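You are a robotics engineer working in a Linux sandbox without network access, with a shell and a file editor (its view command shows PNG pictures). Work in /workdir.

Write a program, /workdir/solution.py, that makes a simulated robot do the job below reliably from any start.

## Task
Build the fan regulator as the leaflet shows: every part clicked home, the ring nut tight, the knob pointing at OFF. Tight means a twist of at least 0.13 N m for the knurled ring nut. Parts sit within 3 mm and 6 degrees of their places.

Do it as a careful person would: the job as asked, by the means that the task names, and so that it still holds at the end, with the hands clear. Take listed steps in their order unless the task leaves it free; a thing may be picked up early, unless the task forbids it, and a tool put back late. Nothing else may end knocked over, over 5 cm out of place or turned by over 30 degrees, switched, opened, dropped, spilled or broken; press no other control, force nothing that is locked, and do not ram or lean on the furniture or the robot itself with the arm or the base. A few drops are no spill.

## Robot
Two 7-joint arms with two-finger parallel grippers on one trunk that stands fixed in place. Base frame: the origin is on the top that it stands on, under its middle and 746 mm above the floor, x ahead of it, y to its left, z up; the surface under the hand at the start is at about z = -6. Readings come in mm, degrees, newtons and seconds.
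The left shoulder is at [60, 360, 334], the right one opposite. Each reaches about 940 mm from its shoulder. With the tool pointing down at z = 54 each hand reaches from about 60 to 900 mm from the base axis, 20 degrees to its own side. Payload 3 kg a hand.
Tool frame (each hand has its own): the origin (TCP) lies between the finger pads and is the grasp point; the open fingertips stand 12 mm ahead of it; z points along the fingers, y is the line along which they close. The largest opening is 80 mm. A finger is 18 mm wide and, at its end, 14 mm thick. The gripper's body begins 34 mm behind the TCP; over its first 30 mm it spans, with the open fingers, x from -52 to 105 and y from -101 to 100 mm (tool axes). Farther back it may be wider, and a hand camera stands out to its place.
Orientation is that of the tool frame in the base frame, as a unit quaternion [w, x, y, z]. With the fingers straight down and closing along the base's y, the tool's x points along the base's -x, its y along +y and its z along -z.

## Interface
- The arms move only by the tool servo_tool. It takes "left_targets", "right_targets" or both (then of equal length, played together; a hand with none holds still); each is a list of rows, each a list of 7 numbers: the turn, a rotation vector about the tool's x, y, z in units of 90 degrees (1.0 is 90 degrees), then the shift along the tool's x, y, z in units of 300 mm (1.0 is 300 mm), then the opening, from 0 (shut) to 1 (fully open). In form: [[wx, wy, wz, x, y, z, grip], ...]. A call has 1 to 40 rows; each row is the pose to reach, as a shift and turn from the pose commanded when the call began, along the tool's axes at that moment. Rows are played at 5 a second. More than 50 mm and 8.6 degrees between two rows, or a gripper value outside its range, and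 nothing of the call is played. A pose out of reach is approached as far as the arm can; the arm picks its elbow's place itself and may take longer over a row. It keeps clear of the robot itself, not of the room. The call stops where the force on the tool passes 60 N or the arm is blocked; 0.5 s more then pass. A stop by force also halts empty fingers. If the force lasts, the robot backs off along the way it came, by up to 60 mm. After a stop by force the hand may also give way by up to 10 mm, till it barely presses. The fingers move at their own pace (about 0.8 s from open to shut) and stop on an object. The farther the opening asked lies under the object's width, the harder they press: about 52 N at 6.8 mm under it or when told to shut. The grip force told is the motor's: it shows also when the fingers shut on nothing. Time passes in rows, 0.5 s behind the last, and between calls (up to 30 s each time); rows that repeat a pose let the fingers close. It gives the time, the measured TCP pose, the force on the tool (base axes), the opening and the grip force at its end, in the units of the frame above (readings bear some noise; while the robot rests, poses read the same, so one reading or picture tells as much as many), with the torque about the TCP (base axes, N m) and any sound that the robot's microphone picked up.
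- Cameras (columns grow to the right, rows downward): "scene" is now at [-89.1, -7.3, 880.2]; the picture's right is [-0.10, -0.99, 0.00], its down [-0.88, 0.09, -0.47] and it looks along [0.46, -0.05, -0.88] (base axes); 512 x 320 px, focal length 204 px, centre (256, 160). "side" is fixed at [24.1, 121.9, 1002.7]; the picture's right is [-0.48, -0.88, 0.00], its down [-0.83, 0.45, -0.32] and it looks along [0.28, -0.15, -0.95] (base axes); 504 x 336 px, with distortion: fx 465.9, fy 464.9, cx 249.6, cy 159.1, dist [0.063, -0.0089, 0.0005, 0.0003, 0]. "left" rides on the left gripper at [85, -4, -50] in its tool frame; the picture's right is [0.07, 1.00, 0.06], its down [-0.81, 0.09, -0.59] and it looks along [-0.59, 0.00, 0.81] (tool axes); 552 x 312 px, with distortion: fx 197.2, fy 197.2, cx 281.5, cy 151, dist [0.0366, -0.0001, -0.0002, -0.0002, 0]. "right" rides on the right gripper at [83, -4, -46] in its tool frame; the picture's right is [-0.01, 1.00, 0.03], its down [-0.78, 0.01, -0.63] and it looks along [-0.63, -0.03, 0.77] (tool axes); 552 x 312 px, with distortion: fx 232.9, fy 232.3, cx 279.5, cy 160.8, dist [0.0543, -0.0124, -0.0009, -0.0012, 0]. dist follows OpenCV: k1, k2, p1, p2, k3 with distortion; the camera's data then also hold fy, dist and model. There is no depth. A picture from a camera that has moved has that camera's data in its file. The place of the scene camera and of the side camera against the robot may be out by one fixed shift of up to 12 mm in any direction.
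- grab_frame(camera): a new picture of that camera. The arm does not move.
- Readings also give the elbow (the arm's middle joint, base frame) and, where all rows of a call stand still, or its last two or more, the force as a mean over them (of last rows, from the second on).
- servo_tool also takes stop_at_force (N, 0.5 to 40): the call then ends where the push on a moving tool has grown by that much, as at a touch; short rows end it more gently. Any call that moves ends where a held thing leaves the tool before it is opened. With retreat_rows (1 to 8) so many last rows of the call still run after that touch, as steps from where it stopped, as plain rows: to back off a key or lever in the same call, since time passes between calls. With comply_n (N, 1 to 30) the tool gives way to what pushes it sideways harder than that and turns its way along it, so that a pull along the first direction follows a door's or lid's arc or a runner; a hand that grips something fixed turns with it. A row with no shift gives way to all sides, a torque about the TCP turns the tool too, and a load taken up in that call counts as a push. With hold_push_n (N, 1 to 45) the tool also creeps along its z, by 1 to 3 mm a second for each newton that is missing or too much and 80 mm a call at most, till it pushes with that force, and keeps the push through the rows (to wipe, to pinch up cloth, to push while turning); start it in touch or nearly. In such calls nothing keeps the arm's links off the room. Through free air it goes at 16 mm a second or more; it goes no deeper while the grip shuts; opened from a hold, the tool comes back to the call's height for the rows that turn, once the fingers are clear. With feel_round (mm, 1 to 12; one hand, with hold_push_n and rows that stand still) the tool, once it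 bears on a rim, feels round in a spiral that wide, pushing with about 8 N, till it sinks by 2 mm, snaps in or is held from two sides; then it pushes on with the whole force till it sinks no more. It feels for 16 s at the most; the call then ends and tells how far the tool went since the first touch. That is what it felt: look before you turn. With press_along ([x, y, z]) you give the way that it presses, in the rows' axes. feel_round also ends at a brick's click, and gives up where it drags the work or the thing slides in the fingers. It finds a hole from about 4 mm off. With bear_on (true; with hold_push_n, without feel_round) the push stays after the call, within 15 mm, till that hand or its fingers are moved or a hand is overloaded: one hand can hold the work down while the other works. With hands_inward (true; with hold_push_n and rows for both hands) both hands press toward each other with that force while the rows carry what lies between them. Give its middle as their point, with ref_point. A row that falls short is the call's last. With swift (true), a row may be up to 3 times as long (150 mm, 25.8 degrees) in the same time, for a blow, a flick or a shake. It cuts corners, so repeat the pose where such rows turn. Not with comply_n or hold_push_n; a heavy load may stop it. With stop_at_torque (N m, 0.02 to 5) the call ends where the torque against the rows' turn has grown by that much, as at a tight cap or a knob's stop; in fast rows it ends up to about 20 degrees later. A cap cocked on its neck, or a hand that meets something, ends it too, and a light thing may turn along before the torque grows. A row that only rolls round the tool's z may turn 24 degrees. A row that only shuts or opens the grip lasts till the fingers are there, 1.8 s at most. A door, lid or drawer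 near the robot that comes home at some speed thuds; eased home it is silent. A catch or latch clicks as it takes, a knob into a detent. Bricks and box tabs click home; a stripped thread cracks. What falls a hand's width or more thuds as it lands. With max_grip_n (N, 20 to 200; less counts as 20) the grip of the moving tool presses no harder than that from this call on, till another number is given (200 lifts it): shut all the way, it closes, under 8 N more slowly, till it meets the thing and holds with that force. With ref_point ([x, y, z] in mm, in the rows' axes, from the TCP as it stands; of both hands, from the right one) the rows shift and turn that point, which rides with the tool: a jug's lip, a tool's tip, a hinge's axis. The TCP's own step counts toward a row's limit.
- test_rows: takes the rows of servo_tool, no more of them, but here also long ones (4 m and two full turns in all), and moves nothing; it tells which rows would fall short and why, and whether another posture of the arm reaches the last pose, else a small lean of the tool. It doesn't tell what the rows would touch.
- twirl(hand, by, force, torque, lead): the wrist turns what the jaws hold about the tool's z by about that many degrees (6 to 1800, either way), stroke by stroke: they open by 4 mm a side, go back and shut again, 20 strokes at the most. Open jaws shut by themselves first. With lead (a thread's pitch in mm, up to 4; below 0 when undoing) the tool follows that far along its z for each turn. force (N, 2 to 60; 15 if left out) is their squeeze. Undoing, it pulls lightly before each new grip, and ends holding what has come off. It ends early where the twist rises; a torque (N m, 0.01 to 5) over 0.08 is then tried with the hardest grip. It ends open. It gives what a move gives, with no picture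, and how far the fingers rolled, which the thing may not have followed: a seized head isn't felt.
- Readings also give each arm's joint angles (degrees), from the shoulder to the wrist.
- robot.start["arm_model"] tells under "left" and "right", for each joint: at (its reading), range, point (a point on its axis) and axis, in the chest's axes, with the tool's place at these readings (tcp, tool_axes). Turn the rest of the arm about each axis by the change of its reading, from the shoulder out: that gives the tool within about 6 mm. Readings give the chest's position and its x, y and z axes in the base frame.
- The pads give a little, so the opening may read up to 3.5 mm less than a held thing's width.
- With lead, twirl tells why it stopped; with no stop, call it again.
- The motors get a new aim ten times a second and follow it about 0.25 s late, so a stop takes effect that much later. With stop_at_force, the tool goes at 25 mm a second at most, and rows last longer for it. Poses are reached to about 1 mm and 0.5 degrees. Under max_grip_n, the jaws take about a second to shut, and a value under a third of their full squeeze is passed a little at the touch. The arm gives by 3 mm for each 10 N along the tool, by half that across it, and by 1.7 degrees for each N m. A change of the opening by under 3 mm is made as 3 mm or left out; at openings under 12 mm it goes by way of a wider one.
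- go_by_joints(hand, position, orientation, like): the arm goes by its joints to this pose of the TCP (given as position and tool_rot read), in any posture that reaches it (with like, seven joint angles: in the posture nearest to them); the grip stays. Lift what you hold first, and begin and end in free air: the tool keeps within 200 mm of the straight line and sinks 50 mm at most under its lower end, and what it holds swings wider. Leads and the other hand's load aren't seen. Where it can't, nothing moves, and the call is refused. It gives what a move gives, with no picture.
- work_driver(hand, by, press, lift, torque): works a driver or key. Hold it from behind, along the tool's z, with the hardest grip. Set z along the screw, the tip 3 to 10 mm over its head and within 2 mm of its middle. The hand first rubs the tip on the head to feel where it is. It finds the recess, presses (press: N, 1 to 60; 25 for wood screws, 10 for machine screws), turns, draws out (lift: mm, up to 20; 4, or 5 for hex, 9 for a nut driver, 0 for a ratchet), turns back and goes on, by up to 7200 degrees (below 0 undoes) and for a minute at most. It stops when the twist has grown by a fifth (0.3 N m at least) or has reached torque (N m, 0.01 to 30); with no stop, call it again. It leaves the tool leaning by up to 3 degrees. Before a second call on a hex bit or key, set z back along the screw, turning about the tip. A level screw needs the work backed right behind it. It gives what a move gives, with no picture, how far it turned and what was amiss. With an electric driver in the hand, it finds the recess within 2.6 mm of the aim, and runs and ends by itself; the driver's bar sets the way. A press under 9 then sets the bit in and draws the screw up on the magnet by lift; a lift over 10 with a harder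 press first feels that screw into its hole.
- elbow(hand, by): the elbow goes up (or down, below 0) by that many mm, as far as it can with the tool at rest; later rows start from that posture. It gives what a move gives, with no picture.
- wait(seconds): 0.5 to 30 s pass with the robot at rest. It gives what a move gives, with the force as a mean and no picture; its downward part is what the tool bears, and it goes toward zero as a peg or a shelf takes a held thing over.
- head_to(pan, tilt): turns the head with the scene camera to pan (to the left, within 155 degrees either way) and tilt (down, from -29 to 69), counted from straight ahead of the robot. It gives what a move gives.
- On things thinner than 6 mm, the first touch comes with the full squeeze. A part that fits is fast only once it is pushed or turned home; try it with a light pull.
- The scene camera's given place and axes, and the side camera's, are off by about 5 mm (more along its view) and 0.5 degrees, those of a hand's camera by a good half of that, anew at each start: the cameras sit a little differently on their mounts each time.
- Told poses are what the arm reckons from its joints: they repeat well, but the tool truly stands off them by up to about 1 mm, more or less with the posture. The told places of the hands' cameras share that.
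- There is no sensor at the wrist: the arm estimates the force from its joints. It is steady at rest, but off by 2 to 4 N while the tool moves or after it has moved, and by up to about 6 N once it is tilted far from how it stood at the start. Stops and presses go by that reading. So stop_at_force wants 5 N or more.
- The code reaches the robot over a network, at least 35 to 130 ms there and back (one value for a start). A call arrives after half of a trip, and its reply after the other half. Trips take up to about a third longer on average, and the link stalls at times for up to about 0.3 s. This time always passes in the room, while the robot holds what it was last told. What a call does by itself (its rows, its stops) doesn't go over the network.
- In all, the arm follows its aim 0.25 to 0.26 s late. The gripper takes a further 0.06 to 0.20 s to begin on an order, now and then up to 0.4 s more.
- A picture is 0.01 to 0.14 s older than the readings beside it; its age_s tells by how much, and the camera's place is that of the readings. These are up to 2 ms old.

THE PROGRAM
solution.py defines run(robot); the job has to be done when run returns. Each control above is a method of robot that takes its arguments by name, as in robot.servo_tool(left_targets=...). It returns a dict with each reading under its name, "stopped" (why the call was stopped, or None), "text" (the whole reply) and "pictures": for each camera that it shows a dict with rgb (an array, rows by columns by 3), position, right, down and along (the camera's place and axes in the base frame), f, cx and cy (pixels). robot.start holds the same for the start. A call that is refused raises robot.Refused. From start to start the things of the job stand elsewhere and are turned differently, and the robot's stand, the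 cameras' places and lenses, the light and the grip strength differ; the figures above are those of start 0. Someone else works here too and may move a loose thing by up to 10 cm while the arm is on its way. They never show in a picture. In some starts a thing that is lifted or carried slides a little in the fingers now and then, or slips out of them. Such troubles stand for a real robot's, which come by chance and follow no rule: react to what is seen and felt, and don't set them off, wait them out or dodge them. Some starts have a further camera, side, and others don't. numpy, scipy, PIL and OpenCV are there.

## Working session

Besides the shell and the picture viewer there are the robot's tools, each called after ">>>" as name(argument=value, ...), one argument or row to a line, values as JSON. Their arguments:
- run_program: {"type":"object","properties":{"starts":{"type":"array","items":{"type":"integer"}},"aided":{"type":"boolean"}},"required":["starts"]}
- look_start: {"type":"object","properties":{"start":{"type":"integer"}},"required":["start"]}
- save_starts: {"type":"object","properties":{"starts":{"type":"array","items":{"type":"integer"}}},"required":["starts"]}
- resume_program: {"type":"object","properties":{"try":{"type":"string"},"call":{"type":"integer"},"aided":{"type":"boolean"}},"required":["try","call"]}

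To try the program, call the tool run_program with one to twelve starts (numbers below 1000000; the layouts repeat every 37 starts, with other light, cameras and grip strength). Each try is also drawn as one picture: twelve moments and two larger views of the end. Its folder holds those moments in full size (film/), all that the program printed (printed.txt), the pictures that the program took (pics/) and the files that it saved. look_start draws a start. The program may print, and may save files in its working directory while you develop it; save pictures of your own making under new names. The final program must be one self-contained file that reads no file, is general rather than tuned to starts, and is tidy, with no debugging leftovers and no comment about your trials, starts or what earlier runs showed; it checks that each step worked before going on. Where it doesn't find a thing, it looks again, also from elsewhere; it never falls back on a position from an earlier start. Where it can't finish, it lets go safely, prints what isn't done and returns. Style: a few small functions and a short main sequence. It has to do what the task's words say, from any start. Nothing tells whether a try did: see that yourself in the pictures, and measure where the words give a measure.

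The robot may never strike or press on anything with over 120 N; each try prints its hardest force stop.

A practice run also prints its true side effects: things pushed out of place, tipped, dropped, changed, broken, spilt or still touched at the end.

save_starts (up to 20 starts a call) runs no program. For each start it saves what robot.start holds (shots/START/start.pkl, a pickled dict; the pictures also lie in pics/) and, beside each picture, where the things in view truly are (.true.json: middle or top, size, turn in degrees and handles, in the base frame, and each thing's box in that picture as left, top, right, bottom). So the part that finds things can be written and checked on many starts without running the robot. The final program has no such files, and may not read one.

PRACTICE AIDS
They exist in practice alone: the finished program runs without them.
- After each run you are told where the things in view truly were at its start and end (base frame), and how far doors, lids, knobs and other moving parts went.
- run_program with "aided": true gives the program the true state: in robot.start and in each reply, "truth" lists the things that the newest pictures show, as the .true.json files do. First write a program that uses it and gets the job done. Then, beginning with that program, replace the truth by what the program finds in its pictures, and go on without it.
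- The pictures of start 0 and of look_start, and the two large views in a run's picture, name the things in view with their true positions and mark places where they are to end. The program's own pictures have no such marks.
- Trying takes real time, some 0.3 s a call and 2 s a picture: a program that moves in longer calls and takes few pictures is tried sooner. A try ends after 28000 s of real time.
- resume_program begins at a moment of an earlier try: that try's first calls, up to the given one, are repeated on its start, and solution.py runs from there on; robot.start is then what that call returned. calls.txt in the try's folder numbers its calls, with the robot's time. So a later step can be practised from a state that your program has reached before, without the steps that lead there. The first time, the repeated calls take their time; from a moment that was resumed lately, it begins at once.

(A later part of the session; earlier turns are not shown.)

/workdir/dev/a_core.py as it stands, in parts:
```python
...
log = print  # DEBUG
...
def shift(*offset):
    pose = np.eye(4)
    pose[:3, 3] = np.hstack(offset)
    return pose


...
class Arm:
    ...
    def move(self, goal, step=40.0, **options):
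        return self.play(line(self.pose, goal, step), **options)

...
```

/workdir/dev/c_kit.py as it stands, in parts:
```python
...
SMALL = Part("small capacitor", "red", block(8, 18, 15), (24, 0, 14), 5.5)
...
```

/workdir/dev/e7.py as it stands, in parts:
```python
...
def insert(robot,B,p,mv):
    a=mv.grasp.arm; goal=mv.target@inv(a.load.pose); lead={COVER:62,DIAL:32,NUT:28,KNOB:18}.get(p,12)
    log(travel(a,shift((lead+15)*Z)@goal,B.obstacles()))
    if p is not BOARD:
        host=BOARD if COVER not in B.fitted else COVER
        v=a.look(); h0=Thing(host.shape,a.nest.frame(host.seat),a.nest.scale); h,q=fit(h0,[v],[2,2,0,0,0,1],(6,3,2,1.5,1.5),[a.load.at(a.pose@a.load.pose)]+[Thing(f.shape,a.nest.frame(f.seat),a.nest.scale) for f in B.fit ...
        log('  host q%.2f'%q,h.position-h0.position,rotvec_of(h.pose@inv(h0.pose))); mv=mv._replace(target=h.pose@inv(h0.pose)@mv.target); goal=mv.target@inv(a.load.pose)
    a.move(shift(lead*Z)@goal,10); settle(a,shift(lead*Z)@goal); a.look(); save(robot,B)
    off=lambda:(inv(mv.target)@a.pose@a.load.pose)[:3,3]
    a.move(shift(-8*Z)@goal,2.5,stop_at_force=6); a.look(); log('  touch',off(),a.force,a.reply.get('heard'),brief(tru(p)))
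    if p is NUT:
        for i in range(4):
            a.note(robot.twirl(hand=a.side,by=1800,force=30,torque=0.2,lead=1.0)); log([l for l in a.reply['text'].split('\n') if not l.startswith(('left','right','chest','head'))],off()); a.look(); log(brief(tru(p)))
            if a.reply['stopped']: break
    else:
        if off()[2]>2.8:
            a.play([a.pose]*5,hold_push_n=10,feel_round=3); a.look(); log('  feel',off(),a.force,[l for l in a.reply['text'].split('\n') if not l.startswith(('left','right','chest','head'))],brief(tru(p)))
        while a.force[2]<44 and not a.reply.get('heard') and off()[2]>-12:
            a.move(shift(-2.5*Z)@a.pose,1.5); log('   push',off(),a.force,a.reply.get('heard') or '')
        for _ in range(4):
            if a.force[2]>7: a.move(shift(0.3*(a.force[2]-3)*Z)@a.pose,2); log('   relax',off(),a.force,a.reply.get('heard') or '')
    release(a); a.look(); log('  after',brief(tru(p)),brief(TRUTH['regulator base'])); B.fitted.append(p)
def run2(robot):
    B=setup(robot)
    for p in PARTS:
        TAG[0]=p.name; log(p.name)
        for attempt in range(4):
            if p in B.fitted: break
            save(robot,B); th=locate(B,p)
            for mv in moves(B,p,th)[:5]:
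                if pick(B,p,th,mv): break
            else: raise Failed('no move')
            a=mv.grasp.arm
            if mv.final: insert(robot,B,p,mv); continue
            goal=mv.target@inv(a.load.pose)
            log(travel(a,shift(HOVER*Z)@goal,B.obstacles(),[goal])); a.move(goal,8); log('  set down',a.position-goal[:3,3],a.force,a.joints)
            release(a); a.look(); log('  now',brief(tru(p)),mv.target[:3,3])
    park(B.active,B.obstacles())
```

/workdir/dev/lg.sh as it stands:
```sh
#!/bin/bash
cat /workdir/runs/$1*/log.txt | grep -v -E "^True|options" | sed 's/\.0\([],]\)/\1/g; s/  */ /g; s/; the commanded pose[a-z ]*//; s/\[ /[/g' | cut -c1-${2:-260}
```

```bash
cd /workdir/dev; awk '$1>=117 && $1<=126' ../runs/015_start0/spy.txt | cut -c1-170; echo "015_start0 164" > resume.txt; sed -i 's/^    for p in PARTS:\n        TAG/XX/' e7.py; python - <<'E'
s=open('e7.py').read()
s=s.replace("        TAG[0]=p.name; log(p.name)\n","        TAG[0]=p.name; log(p.name)\n        if p is SMALL: continue\n")
s=s.replace("a.move(shift(-2.5*Z)@a.pose,1.5); log('   push',off(),a.force,a.reply.get('heard') or '')","a.move(shift(-2.5*Z)@a.pose,1.5); tr.append('%.1f/%.0f'%(off()[2],a.force[2]))\n        log('   push',*tr,off(),a.reply.get('heard') or '')")
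s=s.replace("        while a.force[2]<44","        tr=[]\n        while a.force[2]<44")
s=s.replace("; log('   relax',off(),a.force,a.reply.get('heard') or '')","; a.reply.get('heard') and log('   relax',a.reply.get('heard'))")
open('e7.py','w').write(s)
E
./mk.sh a_core.py b_fit.py c_kit.py d_move.py f_plan.py dbg.py e7.py; python smoke.py 0 1
```

```text
117 t148 servo_tool l {'left_targets': 1} [289.4, 174.8, 19.9] [0.8, 1.2, -0.1] [0.1, 0.07, 0.02] 43.9 0.2 [54, 23, 3, 152, -60, 54, -6]  
118 t148 servo_tool l {'left_targets': 1} [289.3, 176.1, 21.4] [0.9, 1.2, -0.5] [0.04, 0.08, 0.0] 43.9 0.0 [54, 22, 3, 152, -60, 54, -6]  
119 t150 servo_tool l {'left_targets': 1} [289.4, 176.0, 21.4] [0.9, 1.4, -0.4] [-0.02, 0.04, -0.03] 27.8 51.8 [54, 22, 3, 152, -60, 54, -6]  
120 t151 servo_tool l {'left_targets': 3} [289.2, 175.9, 50.7] [0.1, 1.2, -1.8] [0.08, 0.03, -0.07] 27.8 52.2 [54, 16, 4, 154, -57, 56, -10]  
123 t155 servo_tool l {'left_targets': 16} [285.5, 167.5, 50.9] [0.1, -1.0, -0.1] [-0.05, 0.03, 0.08] 27.8 51.8 [39, 6, 1, 164, 78, 23, -155]  
124 t156 servo_tool l {'left_targets': 4} [283.5, 166.9, 20.3] [-5.2, 3.7, 19.6] [-0.39, -0.15, 0.15] 27.8 51.7 [38, 14, 2, 160, 88, 23, -167]  
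125 t157 servo_tool l {'left_targets': 1} [283.3, 166.8, 20.3] [0.6, -0.6, -1.3] [-0.1, 0.09, 0.1] 36.7 0.1 [38, 14, 2, 160, 88, 23, -167]  
126 t159 servo_tool l {'left_targets': 4} [283.0, 167.2, 65.3] [0.0, -1.8, -0.9] [-0.03, 0.0, -0.09] 36.7 0.1 [38, 2, 1, 166, 74, 25, -152]  
real 44 cpu 45 pics 157
```

>>> resume_program(
  try="015_start0",
  call=164,
  aided=true,
)

```text
start 0: the program ran to its end; ended at 1005 s after 467 calls; force stops 0; side effects: none; picture: runs/016_start0/film.png
truly, at the start (base frame, mm): dial plate middle [422.0, -267.0, 18.0], turned -12.0 degrees; circuit board middle [364.0, 197.0, 18.0], turned -101.0 degrees; rotary switch middle [226.0, 281.0, 17.0], turned -117.0 degrees; large capacitor middle [297.0, 293.0, 10.0], turned -107.0 degrees; medium capacitor middle [318.0, -99.0, 9.0], turned -39.0 degrees; small capacitor middle [489.0, -72.0, -3.0], turned -150.0 degrees; ceramic resistor middle [287.0, -17.0, 9.0], turned -24.0 degrees; terminal block middle [467.0, -367.0, -2.0], turned -140.0 degrees; regulator cover middle [380.0, -181.0, 21.0], turned 16.0 degrees; knurled ring nut middle [241.0, -378.0, -3.0], turned 78.0 degrees; regulator knob middle [268.0, -56.0, 13.0], turned -100.0 degrees; fan regulator leaflet middle [595.0, 94.0, 126.0], turned -84.0 degrees; yellow link lead middle [349.0, -523.0, -5.0]; regulator base middle [352.0, -7.0, 14.0], turned -84.0 degrees; yellow link plug middle [267.0, -540.0, -2.0], turned 116.0 degrees; yellow link plug middle [287.0, -557.0, -2.0], turned 96.0 degrees
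truly, at the end (base frame, mm): dial plate middle [353.0, -7.0, 43.0], turned -83.0 degrees; circuit board middle [353.0, -7.0, 19.0], turned -84.0 degrees; rotary switch middle [353.0, -7.0, 41.0], turned -84.0 degrees; large capacitor middle [281.0, -122.0, 10.0], turned -166.0 degrees; medium capacitor middle [279.0, -123.0, 24.0], turned 180.0 degrees; small capacitor middle [489.0, -72.0, -3.0], turned -150.0 degrees; ceramic resistor middle [356.0, -41.0, 25.0], turned -84.0 degrees; terminal block middle [253.0, 39.0, 9.0], turned 41.0 degrees; regulator cover middle [353.0, -7.0, 28.0], turned -84.0 degrees; knurled ring nut middle [353.0, -7.0, 48.0], turned 3.0 degrees; regulator knob middle [353.0, -7.0, 62.0], turned -82.0 degrees
```

```bash
/workdir/dev/lg.sh 016 | head -130
```

```text
circuit board
rotary switch
small capacitor
medium capacitor
STATE 164
 locate right 2 q0.57 [317.95 -99.65 9.43] [[318, -99, 9], -39, 90, [5, 14]] -0.29
 picked right tilt 0 0 0 False 14.8 31.6 [0.6 0.8 1.1]
 in hand q0.65 [-0.04 0. -0.04] [-0.01 -0.23 0.01]
 set down [0.13 0.37 0.44] [-0.4 1.3 1.3] [64.4 33. -2.4 125.9 3.6 20.8 -180.6]
 now [[320, 120, 9], 149, 90, [5, 14]] [326.76 116.1 9.72]
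STATE 186
 locate right 2 q0.57 [319.86 120.55 9.05] [[320, 120, 9], 149, 90, [5, 14]] -0.67
 picked right tilt 0 0 0 False 14.8 31.6 [-0.1 -0.2 0.1]
 in hand q0.59 [0.07 0.04 0.06] [0.01 0.11 0.06]
 set down [0.09 -0.05 0.14] [-4.4 -3.1 13.7] [39.8 35.3 18.8 124.7 -27.9 23.5 -158.8]
 now [[319, 120, 9], -23, 90, [5, 14]] [313.24 123.9 9.72]
STATE 208
 locate right 2 q0.66 [319.93 119.81 9.32] [[319, 120, 9], -23, 90, [5, 14]] -0.4
 picked right tilt 25 50 1 False 19.2 36.2 [-1.9 1.1 0.8]
 in hand q0.82 [0.2 -0. 0.46] [-0.03 0.7 0.02]
 set down [0.36 -1.24 0.47] [-1.1 1.3 0.7] [74.2 51. -5.3 91.8 -32.4 75.8 -31.1]
 now [[358, 122, 12], 120, 180, [5, 20]] [358.99 121.75 6.32]
STATE 227
 locate right 2 q0.34 [357.89 122.31 11.51] [[358, 122, 12], 120, 180, [5, 20]] 1.79
 picked right tilt 50 -25 1 False 19.2 36.2 [-2.6 1.6 -0.7]
 in hand q0.09 [-0.01 0. -0.01] [-0. -0.01 0. ]
 set down [0.26 0.21 0.43] [-0.5 0.9 -0.4] [34.9 36.4 21.2 122.8 26.5 28.4 -121.5]
 now [[323, 118, 9], -32, 90, [5, 14]] [321.75 118.99 6.32]
large capacitor
STATE 250
 locate left 2 q0.66 [296.65 292.3 10.4 ] [[297, 293, 10], -106, 90, [5, 16]] -0.24
 picked left tilt 50 -25 1 False 23.9 40.8 [-0.3 0.6 0.1]
 in hand q0.93 [0.42 -0. 0.27] [-0.03 0.64 0.01]
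 set down [-0.33 0.45 0.08] [-1.1 -0.2 0.1] [45.6 36.3 14. 118.4 19.7 41.7 -138.8]
 now [[281, -120, 13], -1, 180, [5, 22]] [282.26 -120. 6.56]
STATE 272
 locate left 2 q0.31 [280.87 -121.35 11.62] [[281, -120, 13], -1, 180, [5, 22]] 0.99
 picked left tilt 25 50 1 False 23.9 40.8 [-0.7 0.1 0. ]
 in hand q0.48 [-0.31 0. -0.36] [-0.03 0.52 0.04]
 set down [-0.24 0.82 0.75] [1.1 -0.5 0.4] [111.1 40.6 -35.1 127.4 -67.4 29.4 -32.5]
 now [[275, -119, 10], -111, 90, [5, 16]] [277.74 -120. 6.56]
STATE 292
 locate left 2 q0.18 [275.5 -119.88 8.96] [[275, -119, 10], -111, 90, [5, 16]] -1.68
 picked left tilt 0 0 0 False 26.8 40.8 [-0.6 -0.7 -0.1]
 in hand q0.13 [0.1 -0.01 0.22] [-0.01 -0.02 0.01]
 set down [-0.78 -0.37 1.38] [0.2 -0.5 4.1] [38.1 34.8 23.5 127.4 -33.1 24. -91.3]
 now [[289, -121, 10], 41, 90, [5, 16]] [288.72 -120. 10.64]
STATE 314
 locate left 2 q0.17 [288.36 -119.98 10.72] [[289, -121, 10], 41, 90, [5, 16]] 0.08
 picked left tilt 0 0 0 False 27.3 40.8 [-0.6 0.1 -0.3]
 in hand q0.18 [-0.01 -0.01 0.12] [-0.01 0.07 -0.01]
 set down [0.26 -0.17 -0.11] [0.2 -0.6 0.5] [44.7 33.4 17.4 128.1 -26.7 21.7 -95.4]
 now [[280, -120, 10], 19, 90, [5, 16]] [271.28 -120. 10.64]
terminal block
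STATE 337
 locate right 2 q0.55 [466.97 -367.83 -2.03] [[467, -367, -2], -140, 90, [-6, 3]] -0.73
 picked right tilt 0 0 0 False 13.8 29.8 [-1.2 0.8 0.3]
 in hand q0.40 [-0.07 -0. -0.05] [-0.02 0.02 0.01]
 set down [0.97 0.83 8.74] [-4.6 -6.8 24.3] [31.9 36.4 26.4 123.8 -34.5 27.2 -154.7]
 now [[321, 122, 18], 140, 90, [14, 23]] [314.04 123.44 9.72]
STATE 363
 locate right 2 q0.59 [321.02 121.82 17.48] [[321, 122, 18], 140, 90, [14, 23]] 7.76
 picked right tilt 0 0 0 False 14.8 29.8 [0.3 0.7 1.8]
 in hand q0.13 [-0.05 -0. -0.07] [-0. 0.01 0. ]
 set down [0.33 0.45 0.48] [-1.5 0.8 2.2] [31.3 37.9 26.6 123.4 -37. 26.6 -153.8]
 now [[321, 122, 18], 136, 90, [14, 23]] [314.04 123.44 9.72]
STATE 383
 locate right 2 q0.29 [321.1 121.64 18.55] [[321, 122, 18], 136, 90, [14, 23]] 8.83
 picked right tilt 0 0 0 False 14.8 29.8 [-0.5 0.1 1.5]
 in hand q0.36 [-0.12 0. -0.18] [0. 0.13 -0. ]
 set down [-0.04 0.02 0.08] [-0.8 0.1 2.9] [30.6 38. 27.4 123.5 -39.4 26.7 -150.8]
 now [[320, 120, 18], -87, 90, [14, 23]] [314.04 123.44 9.72]
STATE 404
 locate right 2 q0.17 [319.62 120.03 17.94] [[320, 120, 18], -87, 90, [14, 23]] 8.22
 picked right tilt 0 0 0 False 23.7 29.8 [-1. 1.1 -0.2]
 in hand q0.17 [0.09 0. 0.14] [0. -0.06 0. ]
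 set down [-0.36 0.14 -0.04] [-0.6 -0.2 0.8] [28.7 38.7 29.2 123.2 -41. 27.6 -150.6]
 now [[320, 119, 18], -84, 90, [14, 23]] [314.04 123.44 9.72]
ceramic resistor
STATE 425
 locate right 2 q0.69 [287.13 -17.89 9.38] [[287, -17, 9], -24, 90, [5, 13]] 0.12
 picked right tilt 0 0 0 False 13.5 22.7 [-0.6 0.5 -1. ]
 in hand q0.73 [-0.26 -0.07 0.02] [0. -0.18 -0.17]
 set down [0.89 3.25 16.38] [-3.9 -4.2 40. ] [21.6 39.4 36.5 123. -46. 31.3 -147.9]
 now [[320, 123, 27], 47, 90, [23, 31]] [326.36 116.33 9.26]
STATE 449
 locate right 2 q0.23 [318.74 122.34 27.49] [[320, 123, 27], 47, 90, [23, 31]] 18.23
 picked left tilt 25 50 1 False 18.7 45.4 [-1. -1.1 -0.5]
 in hand q0.45 [-0.15 -0. -0.17] [-0. 0.2 0. ]
 set down [-1.36 -2.57 11.12] [-2.8 6.4 32.6] [84.1 33.2 -6.5 126.5 -82.8 46.7 -26.7]
 now [[243, 31, 12], -162, 0, [5, 19]] [278.1 -120. 6.2]
STATE 474
 locate left 2 q0.64 [242.73 30.86 11.98] [[243, 31, 12], -162, 0, [5, 19]] -0.49
 picked left tilt 0 0 1 True 28.6 45.4 [-0.7 -0.6 -0.4]
 in hand q0.76 [0.1 -0. 0.67] [0. -0.77 -0. ]
 host q0.87 [0.19 0.23 0. ] [0. 0. 0.6]
STATE 493
 touch [0.73 0.19 0.39] [0. -1.1 1.4] None [[356, -41, 26], -83, 1, [19, 34]]
 push 0.2/8 0.1/13 -0.6/15 [0.87 0.2 -0.62] snap
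 after [[356, -41, 25], -83, 0, [18, 33]] [[352, -8, 14], -84, 0, [5, 23]]
cover
STATE 503
 locate right 2 q0.81 [380.75 -181.46 20.61] [[380, -181, 21], 16, 0, [5, 37]] -0.13
 picked right tilt 0 0 1 True 53.0 69.2 [-1.9 0.9 0.3]
 in hand q0.82 [-0.26 -0.06 0.34] [-0.09 0.03 0.04]
 host q0.72 [0.87 -0.65 0. ] [0. 0. 0.21]
STATE 526
 touch [-0.44 -0.11 -0.32] [-0.2 -0.1 1. ] snap [[352, -8, 28], -84, 0, [12, 44]]
 push [-0.44 -0.11 -0.32] snap
 after [[352, -8, 28], -84, 0, [12, 44]] [[352, -8, 14], -84, 0, [5, 23]]
dial plate
STATE 531
 locate right 2 q0.69 [422.67 -267.44 16.96] [[422, -267, 18], -12, 0, [16, 19]] 9.99
 picked right tilt 0 0 1 True 49.1 65.6 [-2.7 0.6 -0.3]
 in hand q0.70 [-0.6 -0.01 -0.13] [-0.11 0.37 0.05]
 host q0.84 [0.68 -0.77 0. ] [0. 0. 0.12]
STATE 552
 touch [-0.02 0.08 0.6 ] [-0.6 2. 1.6] None [[352, -8, 43], -84, 0, [41, 45]]
 push 0.5/6 0.4/15 0.4/19 0.3/27 0.3/33 0.1/40 0.0/46 [-0.83 0.42 0. ] 
 after [[353, -8, 43], -84, 0, [41, 44]] [[353, -7, 14], -84, 0, [5, 23]]
ring nut
STATE 566
 locate right 2 q0.62 [240.99 -378.56 -2.12] [[241, -378, -3], 78, 0, [-6, 0]] 0.55
 picked left tilt 0 0 1 True 20.0 37.1 [-0.8 -1.1 0.5]
 in hand q0.64 [-0.03 -0.05 -0.16] [-0.04 -0.87 -0. ]
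 host q0.89 [0.57 0.24 0. ] [0. 0. -0.04]
STATE 588
 touch [0.68 -0.33 11.2 ] [-0.7 0. 0.6] None [[352, -8, 57], -141, 0, [54, 61]]
['t: 850.4', 'fingers rolled: 1130.0', 'strokes: 7'] [0.2 -0.54 8.49]
[[351, -6, 53], 168, 0, [50, 57]]
```

```bash
cd /workdir; ls dev runs; ./dev/lg.sh 016 | tail -n +120 | cut -c1-260; grep twirl runs/016_start0/spy.txt | cut -c1-600
```

```text
dev:
__pycache__
a_core.py
b_fit.py
c_kit.py
d_move.py
dbg.py
e1.py
e2.py
e3.py
e4.py
e5.py
e6.py
e7.py
e8.py
f_plan.py
fake.py
lg.sh
lib0.py
m.png
m2.png
meas.py
mk.sh
mont.py
resume.txt
smoke.py
t1.py
t10.py
t11.py
t12.py
t2.py
t3.py
t4.py
t5.py
t6.py
t7.py
t8.py
t9.py
tru.py
util.py
v1.py
v2.py

runs:
003_start0
004_start0
005_start0
006_start13
006_start17
006_start3
006_start7
007_start0
008_start0
009_start0
010_start0
011_start0
012_start0
013_start0
014_start0
015_start0
016_start0
 after [[353, -8, 43], -84, 0, [41, 44]] [[353, -7, 14], -84, 0, [5, 23]]
ring nut
STATE 566
 locate right 2 q0.62 [240.99 -378.56 -2.12] [[241, -378, -3], 78, 0, [-6, 0]] 0.55
 picked left tilt 0 0 1 True 20.0 37.1 [-0.8 -1.1 0.5]
 in hand q0.64 [-0.03 -0.05 -0.16] [-0.04 -0.87 -0. ]
 host q0.89 [0.57 0.24 0. ] [0. 0. -0.04]
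STATE 588
 touch [0.68 -0.33 11.2 ] [-0.7 0. 0.6] None [[352, -8, 57], -141, 0, [54, 61]]
['t: 850.4', 'fingers rolled: 1130.0', 'strokes: 7'] [0.2 -0.54 8.49]
[[351, -6, 53], 168, 0, [50, 57]]
['t: 911.9', 'fingers rolled: 900.0', 'strokes: 6'] [0.16 -0.34 6.89]
[[351, -7, 50], -13, 0, [46, 53]]
['t: 957.3', 'fingers rolled: 371.0', 'strokes: 5', 'stopped: the twist at the wrist rose to the torque asked for'] [0.39 -0.55 5.49]
[[352, -6, 48], 2, 0, [45, 52]]
 after [[352, -6, 48], 2, 0, [45, 52]] [[352, -6, 14], -85, 0, [5, 23]]
knob
STATE 599
 locate left 2 q0.70 [268.19 -55.94 12.12] [[268, -56, 13], -100, 0, [5, 21]] -0.81
 picked left tilt 0 0 1 True 26.3 42.9 [0.2 -2. 0.7]
 in hand q0.49 [0.03 -0.01 0.11] [-0.02 2.24 -0.03]
 host q0.91 [0.35 0.49 0. ] [0. 0. -0.71]
STATE 619
 touch [0.61 0.25 2.27] [-1.5 -2.1 1.8] None [[353, -7, 63], -82, 2, [54, 72]]
 push 2.2/6 1.8/14 0.8/17 [0.66 0.72 0.77] snap
 after [[353, -7, 62], -82, 0, [53, 70]] [[353, -7, 14], -84, 0, [5, 23]]
real 752 cpu 39 pics 113
591 t850 twirl l {'by': 1800, 'force': 30, 'torque': 0.2, 'lead': 1.0} [351.7, -6.2, 64.8] [0.4, -1.0, 0.7] [0.04, -0.03, 0.07] 32.2 0.1 [-10, 35, 55, 138, -56, 34, -193]  {'fingers rolled': 1130.0, 'strokes': 7}
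593 t912 twirl l {'by': 1800, 'force': 30, 'torque': 0.2, 'lead': 1.0} [351.7, -6.3, 63.2] [-0.4, -0.8, 0.9] [0.0, -0.11, 0.05] 32.2 0.1 [-12, 36, 56, 138, -60, 35, -191]  {'fingers rolled': 900.0, 'strokes': 6}
595 t957 twirl l {'by': 1800, 'force': 30, 'torque': 0.2, 'lead': 1.0} [351.4, -6.5, 61.8] [0.6, -0.4, 0.3] [-0.04, 0.15, 0.09] 32.0 0.1 [15, 23, 32, 141, -34, 23, -51] the twist at the wrist rose to the torque asked for {'fingers rolled': 371.0, 'strokes': 5}
```

```bash
cd /workdir/dev; cat a_core.py b_fit.py
```

```text
"""Builds the fan regulator as its leaflet shows.

The hands' cameras find each part by its colour and measure it by fitting its shape to
several pictures. Parts that lie on a side are stood up on the mat, then each is set in its
place and pressed home. Lengths are in mm, angles in degrees, poses are 4 x 4 matrices.
"""
import collections
import itertools

import cv2
import numpy as np
from scipy.spatial.transform import Rotation

X, Y, Z = np.eye(3)
log = print  # DEBUG


class Failed(Exception):
    """A step did not work."""


# ---------------------------------------------------------------- geometry

def shift(*offset):
    pose = np.eye(4)
    pose[:3, 3] = np.hstack(offset)
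    return pose


def turn(rotvec):
    pose = np.eye(4)
    pose[:3, :3] = cv2.Rodrigues(np.radians(np.asarray(rotvec, float)))[0]
    return pose


def rotvec_of(pose):
    return Rotation.from_matrix(pose[:3, :3]).as_rotvec(degrees=True)


def placed(pose, position):
    """The pose's orientation at another position."""
    return shift(np.asarray(position) - pose[:3, 3]) @ pose


def apply(pose, points):
    return np.asarray(points) @ pose[:3, :3].T + pose[:3, 3]


inv = np.linalg.inv
norm = np.linalg.norm


def unit(v):
    return v / (norm(v, axis=-1, keepdims=True) + 1e-12)


def wrap(angle, about=0.0):
    return (angle - about + 180.0) % 360.0 - 180.0 + about


def bearing(v):
    return np.degrees(np.arctan2(v[1], v[0]))


def angle_between(a, b):
    return np.degrees(np.arccos(np.clip(unit(a) @ unit(b), -1, 1)))


def swing(a, b):
    """The shortest turn that takes direction a to b, as a rotation vector."""
    return unit(np.cross(a, b)) * angle_between(a, b)


def hand_pose(position, yaw, tilt=0.0):
    """Fingers down, the camera looking along yaw; a positive tilt raises the camera."""
    return shift(position) @ turn(yaw * Z) @ turn((tilt + 180) * Y)


def line(start, goal, step=40.0):
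    """Poses from start to goal, close enough together to be rows."""
    way, spin = goal[:3, 3] - start[:3, 3], rotvec_of(inv(start) @ goal)
    count = int(max(norm(way) / step, norm(spin) / 7.5)) + 1
    return [shift(way * t) @ start @ turn(spin * t) for t in np.linspace(0, 1, count + 1)[1:]]


def through(start, waypoints):
    return [pose for a, b in zip([start] + waypoints, waypoints) for pose in line(a, b)]


# ---------------------------------------------------------------- arms

class View:
    """A picture of a hand's camera, with the tool's pose at that moment."""

    def __init__(self, picture, tool, arm):
        self.tool, self.arm, self.width = tool, arm, arm.width
        self.rgb = np.asarray(picture["rgb"], np.float32)
        self.focal = np.array([picture["f"], picture.get("fy", picture["f"])])
        self.centre = np.array([picture["cx"], picture["cy"]]) - PIXEL_ORIGIN
        self.dist = np.asarray(picture.get("dist", np.zeros(5)), float)

    @property
    def camera(self):
        return self.tool @ self.arm.mount

    def project(self, points):
        local = apply(inv(self.camera), points)
        depth = np.maximum(local[..., 2], 1.0)
        x, y = np.clip(local[..., 0] / depth, -2, 2), np.clip(local[..., 1] / depth, -1.2, 1.2)
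        k1, k2, p1, p2, k3 = self.dist
        r2 = x * x + y * y
        radial = 1 + r2 * (k1 + r2 * (k2 + r2 * k3))
        bent = [x * radial + 2 * p1 * x * y + p2 * (r2 + 2 * x * x),
                y * radial + 2 * p2 * x * y + p1 * (r2 + 2 * y * y)]
        return np.stack(bent, -1) * self.focal + self.centre

    def rays(self, pixels):
        flat = (np.asarray(pixels, float).reshape(-1, 1, 2) - self.centre) / self.focal
        flat = cv2.undistortPoints(flat, np.eye(3), self.dist)[:, 0]
        return unit(np.c_[flat, np.ones(len(flat))]) @ self.camera[:3, :3].T

    def on_plane(self, pixels, height):
        rays, eye = self.rays(pixels), self.camera[:3, 3]
        return eye + rays * ((height - eye[2]) / np.minimum(rays[:, 2:], -1e-3))


PIXEL_ORIGIN = 0.5


def camera_pose(picture):
    pose = shift(picture["position"])
    pose[:3, :3] = np.array([picture["right"], picture["down"], picture["along"]]).T
    return pose


class Arm:
    EASY_JOINTS = np.array([[-100, -45, -1, 60, -60, 10, -175], [100, 60, 1, 160, 60, 140, 85]])
    LAST_JOINTS = np.array([[-150, -70, -2, 32, -115, -25, -203], [150, 90, 2, 173, 115, 170, 113]])

    def __init__(self, robot, side):
        self.robot, self.side = robot, side
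        self.sign = 1 if side == "left" else -1
        model, chest = robot.start["arm_model"][side], robot.start["chest position"]
        self.links = list(zip(np.add(model["point"], chest), np.array(model["axis"]), model["at"]))
        self.shoulder = self.links[0][0]
        self.opening, self.load = 80.0, None
        self.note(robot.start)
        self.first_pose = self.pose
        self.mount = self.told_mount = inv(self.pose) @ camera_pose(robot.start["pictures"][side])

    def note(self, reply):
        w, x, y, z = reply[self.side + "_tool_rot"]
        self.pose = shift(reply[self.side + "_position"])
        self.pose[:3, :3] = Rotation.from_quat([x, y, z, w]).as_matrix()
        self.width = reply[self.side + "_width"]
        self.force = np.array(reply[self.side + "_contact_force"])
        self.joints = np.array(reply[self.side + "_joint angles"])
        self.elbow = np.array(reply[self.side + "_elbow"])
        self.reply = reply
        return reply

    @property
    def position(self):
        return self.pose[:3, 3]

    def look(self):
        picture = self.robot.grab_frame(camera=self.side)["pictures"][self.side]
        return View(picture, camera_pose(picture) @ inv(self.told_mount), self)

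    def rows(self, poses):
        rows, spin = [], np.zeros(3)
        for step in inv(self.pose) @ np.array(poses):
            short = rotvec_of(step)
            spin = min(short, short - 360 * unit(short), key=lambda option: norm(option - spin))
            rows.append(np.r_[spin / 90, step[:3, 3] / 300, self.opening / 80].tolist())
        return {self.side + "_targets": rows}

    def play(self, poses, **options):
        """Runs through the poses; tells whether something stopped the arm."""
        for first in range(0, len(poses), 30):
            batch = line(self.pose, poses[first]) + poses[first + 1:first + 30]
            if self.note(self.robot.servo_tool(**self.rows(batch[:40]), **options))["stopped"]:
                return True
        return False

    def is_at(self, pose, mm=2.5, degrees=1.5):
        error = inv(self.pose) @ pose
        return norm(error[:3, 3]) < mm and norm(rotvec_of(error)) < degrees

    def move(self, goal, step=40.0, **options):
        return self.play(line(self.pose, goal, step), **options)

    def wait(self):
        self.note(self.robot.wait(seconds=0.5))

    def set_opening(self, opening, **options):
        self.opening = float(np.clip(opening, 0, 80))
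        self.play([self.pose], **options)

    def can_follow(self, poses):
        poses = poses[::-(len(poses) // 40 + 1)][::-1]
        try:
            reply = self.robot.test_rows(**self.rows(poses))
        except self.robot.Refused as refusal:
            log("   refused", refusal)  # DEBUG
            return False
        if "fall short" in reply["text"]: log("   short", self.side, poses[-1][:3, 3], self.posture(poses[-1]), len(poses), reply["text"].split("(")[1][:50])  # DEBUG
        return "fall short" not in reply["text"]

    def raise_elbow(self):
        """The elbow creeps sideways as the wrist turns; this keeps it up and off the walls."""
        out = apply(self.pose, -150 * Z) - self.shoulder
        if abs(self.joints[2]) > 35 or abs(unit(np.cross(out, Z)) @ (self.elbow - self.shoulder)) > 110:
            self.note(self.robot.elbow(hand=self.side, by=150))

    def forward(self, joints):
        """The tool's pose at these joint angles, and how it moves with each of them."""
        pose, points, axes = np.eye(4), [], []
        for (point, axis, first), angle in zip(self.links, joints):
            points.append(apply(pose, point))
            axes.append(pose[:3, :3] @ axis)
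            pose = pose @ shift(point) @ turn((angle - first) * axis) @ shift(-point)
        pose = pose @ self.first_pose
        return pose, np.c_[np.radians(np.cross(axes, pose[:3, 3] - points)), axes].T

    def posture(self, pose):
        """The joint angles that reach the pose with the elbow up, or None."""
        heading = bearing(apply(pose, -150 * Z) - self.shoulder)
        yaw = bearing(-(turn(swing(pose[:3, 2], -Z)) @ pose)[:3, 0])
        joints = np.array([-self.sign * heading, 25, 0, 120, 0, 45, self.sign * (yaw - heading)])
        for _ in range(14):
            reached, slopes = self.forward(joints)
            error = np.r_[pose[:3, 3] - reached[:3, 3], rotvec_of(pose @ inv(reached))]
            if norm(error) < 0.3:
                return np.r_[joints[:6], wrap(joints[6], -45)]
            slopes[:, 2] = 0
            step = np.linalg.solve(slopes.T @ slopes + 1e-3 * np.eye(7), slopes.T @ error)
            joints = joints + step * min(1, 30 / abs(step).max())
        return None

    def strain(self, pose):
        """Zero for an easy pose, about one at a joint's limit, infinite beyond."""
        joints = self.posture(pose)
        if joints is None:
            return np.inf
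        used = np.maximum((joints - self.EASY_JOINTS) / (self.LAST_JOINTS - self.EASY_JOINTS), 0)
        return np.sum(used ** 2) if used.max() < 1 else np.inf

    def sweep(self, start, goal):
        """Poses from start to goal with the joints turning evenly, so that none runs into a limit."""
        first, last = self.posture(start), self.posture(goal)
        if first is None or last is None:
            return line(start, goal)
        fine = [self.forward(joints)[0] for joints in np.linspace(first, last, int(abs(last - first).max() / 1.5) + 2)]
        poses = [start]
        for pose, beyond in zip(fine, fine[1:]):
            if len(line(poses[-1], beyond)) > 1:
                poses.append(pose)
        return poses[1:] + [goal]

# ---------------------------------------------------------------- shapes

def outline(width, depth, radius=0.0, x=0.0, y=0.0):
    """The corners of a rectangle with rounded corners, anticlockwise."""
    steps = np.linspace(0, 90, 7 if radius > 5 else 4) if radius else np.zeros(1)
    steps = steps[:-1] if 2 * radius == width else steps
    corners = []
    for quarter, signs in enumerate([(1, 1), (-1, 1), (-1, -1), (1, -1)]):
        arc = np.radians(90 * quarter + steps)
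        middle = np.multiply(signs, [width / 2 - radius, depth / 2 - radius]) + [x, y]
        corners.append(middle + radius * np.c_[np.cos(arc), np.sin(arc)])
    return np.vstack(corners)


def circle(diameter, x=0.0, y=0.0):
    return outline(diameter, diameter, diameter / 2, x, y)


def side_normals(corners):
    sides = np.roll(corners, -1, 0) - corners
    return unit(np.c_[sides[:, 1], -sides[:, 0], np.zeros(len(sides))])


def rim_edges(corners, height, facing, spacing, flat=False):
    """Edge samples round an outline: point, direction, both faces' normals, whether it is sharp."""
    ends = np.roll(corners, -1, 0)
    run = np.r_[0, np.cumsum(norm(ends - corners, axis=1))]
    count = max(int(run[-1] / spacing), 8)
    normals = side_normals(corners)
    for along in (np.arange(count) + 0.5) * run[-1] / count:
        i = np.searchsorted(run, along) - 1
        direction = unit(np.r_[ends[i] - corners[i], 0])
        if len(corners) > 4 or min(along - run[i], run[i + 1] - along) > 0.8:
            point = np.r_[corners[i], height] + direction * (along - run[i])
            yield np.r_[point, direction, facing * Z, facing * Z if flat else normals[i], 1]


def upright_edges(corners, bottom, top, spacing):
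    normals = side_normals(corners)
    count = int((top - bottom) / spacing)
    for i, k in itertools.product(range(len(corners)), range(count)):
        height = bottom + (top - bottom) * (k + 0.5) / count
        yield np.r_[corners[i], height, Z, normals[i - 1], normals[i], len(corners) == 4]


class Shape:
    """Upright convex prisms (outline, bottom, top) and marks (outline, height) on top faces."""

    def __init__(self, solids, marks=(), spacing=1.5):
        edges, self.hulls, self.corners = [], [], []
        for corners, bottom, top in solids:
            edges += [*rim_edges(corners, top, 1, spacing), *rim_edges(corners, bottom, -1, spacing),
                      *upright_edges(corners, bottom, top, spacing)]
            normals = side_normals(corners)
            offsets = np.r_[np.sum(normals[:, :2] * corners, 1), top, -bottom]
            self.hulls.append((np.vstack([normals, Z, -Z]), offsets))
            self.corners.append(np.vstack([np.c_[corners, np.full(len(corners), h)] for h in (bottom, top)]))
        for corners, height in marks:
            edges += rim_edges(corners, height, 1, spacing, flat=True)
        self.edges = np.array(edges)
        self.low, self.high = np.vstack(self.corners).min(0), np.vstack(self.corners).max(0)

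    def distance(self, points):
        """Roughly how far each point is outside the shape."""
        return np.min([(points @ normals.T - offsets).max(-1) for normals, offsets in self.hulls], 0)

    def hides(self, eye, points, margin=-0.1):
        """Which points the shape, grown by the margin, hides from the eye."""
        hidden = np.zeros(len(points), bool)
        for normals, offsets in self.hulls:
            rate = (points - eye) @ normals.T + 1e-9
            reach = (offsets + margin - normals @ eye) / rate
            hidden |= np.where(rate < 0, reach, 0).max(1) < np.where(rate > 0, reach, 1).min(1)
        return hidden

    def seen_edges(self, eye):
        """The edge samples that show from the eye, and which of them lie on the silhouette."""
        points, sight = self.edges[:, :3], unit(eye - self.edges[:, :3])
        first, second = (np.sum(sight * self.edges[:, k:k + 3], 1) for k in (6, 9))
        outer = (first > 0) != (second > 0)
        seen = outer | (np.minimum(first, second) > 0.2) & (self.edges[:, 12] > 0)
        seen[seen] = ~self.hides(eye, points[seen])
        return self.edges[seen], outer[seen]


class Thing:
    """A shape at a pose and a scale."""

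    def __init__(self, shape, pose, scale=1.0):
        self.shape, self.pose, self.scale = shape, pose, scale

    def at(self, pose):
        return Thing(self.shape, pose, self.scale)

    @property
    def position(self):
        return self.pose[:3, 3]

    def outer(self, points):
        return apply(self.pose, np.multiply(points, self.scale))

    def inner(self, points):
        return apply(inv(self.pose), points) / self.scale

    def frame(self, *offset):
        """The pose at a point of the shape."""
        return placed(self.pose, self.outer(np.hstack(offset)))

    def corners(self):
        return self.outer(np.vstack(self.shape.corners))

    def distance(self, points):
        return self.shape.distance(self.inner(points)) * self.scale

    def hides(self, eye, points, margin=1.0):
        return self.shape.hides(self.inner(eye), self.inner(points), margin)


FINGER = Shape([(outline(18, 14, y=7), -6, 12), (outline(20, 13, y=14), -16, -6),
                (outline(21, 18, y=18), -36, -16)], spacing=3)


def fingers(tool, width):
    return [Thing(FINGER, tool @ turn(flip * Z) @ shift(width / 2 * Y)) for flip in (0, 180)]


# ---------------------------------------------------------------- fitting shapes to pictures

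def sample(image, pixels):
    flat = np.asarray(pixels, np.float32).reshape(-1, pixels.shape[-2], 2)
    values = cv2.remap(image, flat, None, cv2.INTER_LINEAR, borderMode=cv2.BORDER_REPLICATE)
    return values.reshape(pixels.shape[:-1] + image.shape[2:])


def in_sight(view, points, others=()):
    """Which points are in the picture and not behind the fingers or other things."""
    pixels = view.project(points)
    seen = np.all((pixels > 4) & (pixels < np.array(view.rgb.shape[1::-1]) - 5), 1)
    for thing in [*fingers(view.tool, view.width), *others]:
        seen[seen] = ~thing.hides(view.camera[:3, 3], points[seen])
    return seen


def edge_normals(view, thing, edges):
    """Where the edge samples fall in the picture, and the directions across them there."""
    pixels = view.project(thing.outer(edges[:, :3]))
    along = unit(view.project(thing.outer(edges[:, :3] + 0.5 * edges[:, 3:6])) - pixels)
    return pixels, along[:, ::-1] * [1, -1]


def contrast_of(step):
    """The size of a step in colour, a change of hue counting for more than one of brightness."""
    return norm(step - 0.5 * step.mean(-1, keepdims=True), axis=-1)


def slid(view, pixels, normals, reach):
    """The edge samples shifted and enlarged together, within reach, to lie best on the picture's edges."""
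    spread = pixels - pixels.mean(0)
    ways = np.stack([0 * pixels + [1, 0], 0 * pixels + [0, 1], spread / max(abs(spread).max(), 8 * reach)], -1)
    amounts = np.array(list(itertools.product(np.linspace(-reach, reach, 11), repeat=3)))
    some = slice(None, None, len(pixels) // 200 + 1)
    places, across = pixels[some] + np.moveaxis(ways[some] @ amounts.T, -1, 0), normals[some] * max(reach / 7, 1)
    step = sample(view.rgb, places + across) - sample(view.rgb, places - across)
    return pixels + ways @ amounts[np.argmax(np.sqrt(contrast_of(step)).sum(1))]


def match_edges(view, thing, reach, others):
    """For each edge sample in sight: its point, the picture's edge within reach of it, its normal and contrast."""
    edges, _ = thing.shape.seen_edges(thing.inner(view.camera[:3, 3]))
    edges = edges[in_sight(view, thing.outer(edges[:, :3]), others)]
    pixels, normals = edge_normals(view, thing, edges)
    if not len(edges):
        return edges[:, :3], pixels, normals, np.zeros(0)
    if reach > 4:
        pixels, reach = slid(view, pixels, normals, reach), 2.5
    offsets = np.arange(-reach - 1.25, reach + 1.26, 0.25)
    lines = pixels[:, None] + offsets[:, None] * normals[:, None]
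    beside = (normals[:, ::-1] * [1, -1])[:, None]
    profile = sum(sample(view.rgb, lines + k * beside) for k in (-1, 0, 1)) / 3
    contrast, offsets = cv2.GaussianBlur(contrast_of(profile[:, 6:] - profile[:, :-6]), (5, 1), 1.2), offsets[3:-3]
    before, middle, after = contrast[:, :-2], contrast[:, 1:-1], contrast[:, 2:]
    peaks = np.where((middle >= before) & (middle > after), middle, 0)
    best = np.arange(len(edges)), np.argmax(peaks * np.exp(-(offsets[1:-1] / reach) ** 2), 1)
    fine = (after[best] - before[best]) / np.maximum(2 * middle[best] - before[best] - after[best], 1e-3)
    offset = offsets[1:-1][best[1]] + 0.125 * np.clip(fine, -1, 1)
    return edges[:, :3], pixels + offset[:, None] * normals, normals, peaks[best]


def nudged(pose, change):
    """The pose shifted and turned about its own origin, both along the outer axes."""
    return placed(turn(change[3:6]) @ pose, pose[:3, 3] + change[:3])


def fit(thing, views, slack, reaches=(4, 3, 2, 1.5, 1.5), others=()):
    """Moves a thing onto its edges in the views; gives it and the share of its edges that were found.

    The slack tells how far each of these may be off: position (3), turn (3), and optionally
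    scale (1) and the camera's position (3) and turn (3) on the hand, which is then corrected.
    """
    slack = np.r_[slack, np.zeros(13 - len(slack))]
    arm, mount, state = views[0].arm, views[0].arm.mount, np.zeros(13)

    def changed(state):
        change = state * slack
        arm.mount = nudged(mount, change[7:])
        return Thing(thing.shape, nudged(thing.pose, change), thing.scale + change[6])

    def misses(state):
        moved = changed(state)
        return np.concatenate([np.sum((view.project(moved.outer(points)) - found) * normals, 1)
                               for view, (points, found, normals, _) in zip(views, matches)])

    for reach in reaches:
        moved = changed(state)
        matches = [match_edges(view, moved, reach, others) for view in views]
        trust = np.clip(np.concatenate([match[3] for match in matches]) / 12, 0, 1) ** 2
        miss = misses(state)
        slopes = np.stack([(misses(state + 0.01 * axis) - miss) / 0.01 if free else 0 * miss
                           for axis, free in zip(np.eye(13), slack)], 1)
        step = np.zeros(13)
        for _ in range(6):
            weighted = slopes.T * trust / (1 + ((miss + slopes @ step) / (0.3 * reach)) ** 2)
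            step = -np.linalg.solve(weighted @ slopes + np.eye(13), weighted @ miss + state)
        state = state + step
    found = np.sqrt(trust) * np.exp(-(misses(state) / 0.8) ** 2)
    fit.debug = misses(state), trust, matches  # DEBUG
    return changed(state), found.sum() / max(len(found), 20)
```

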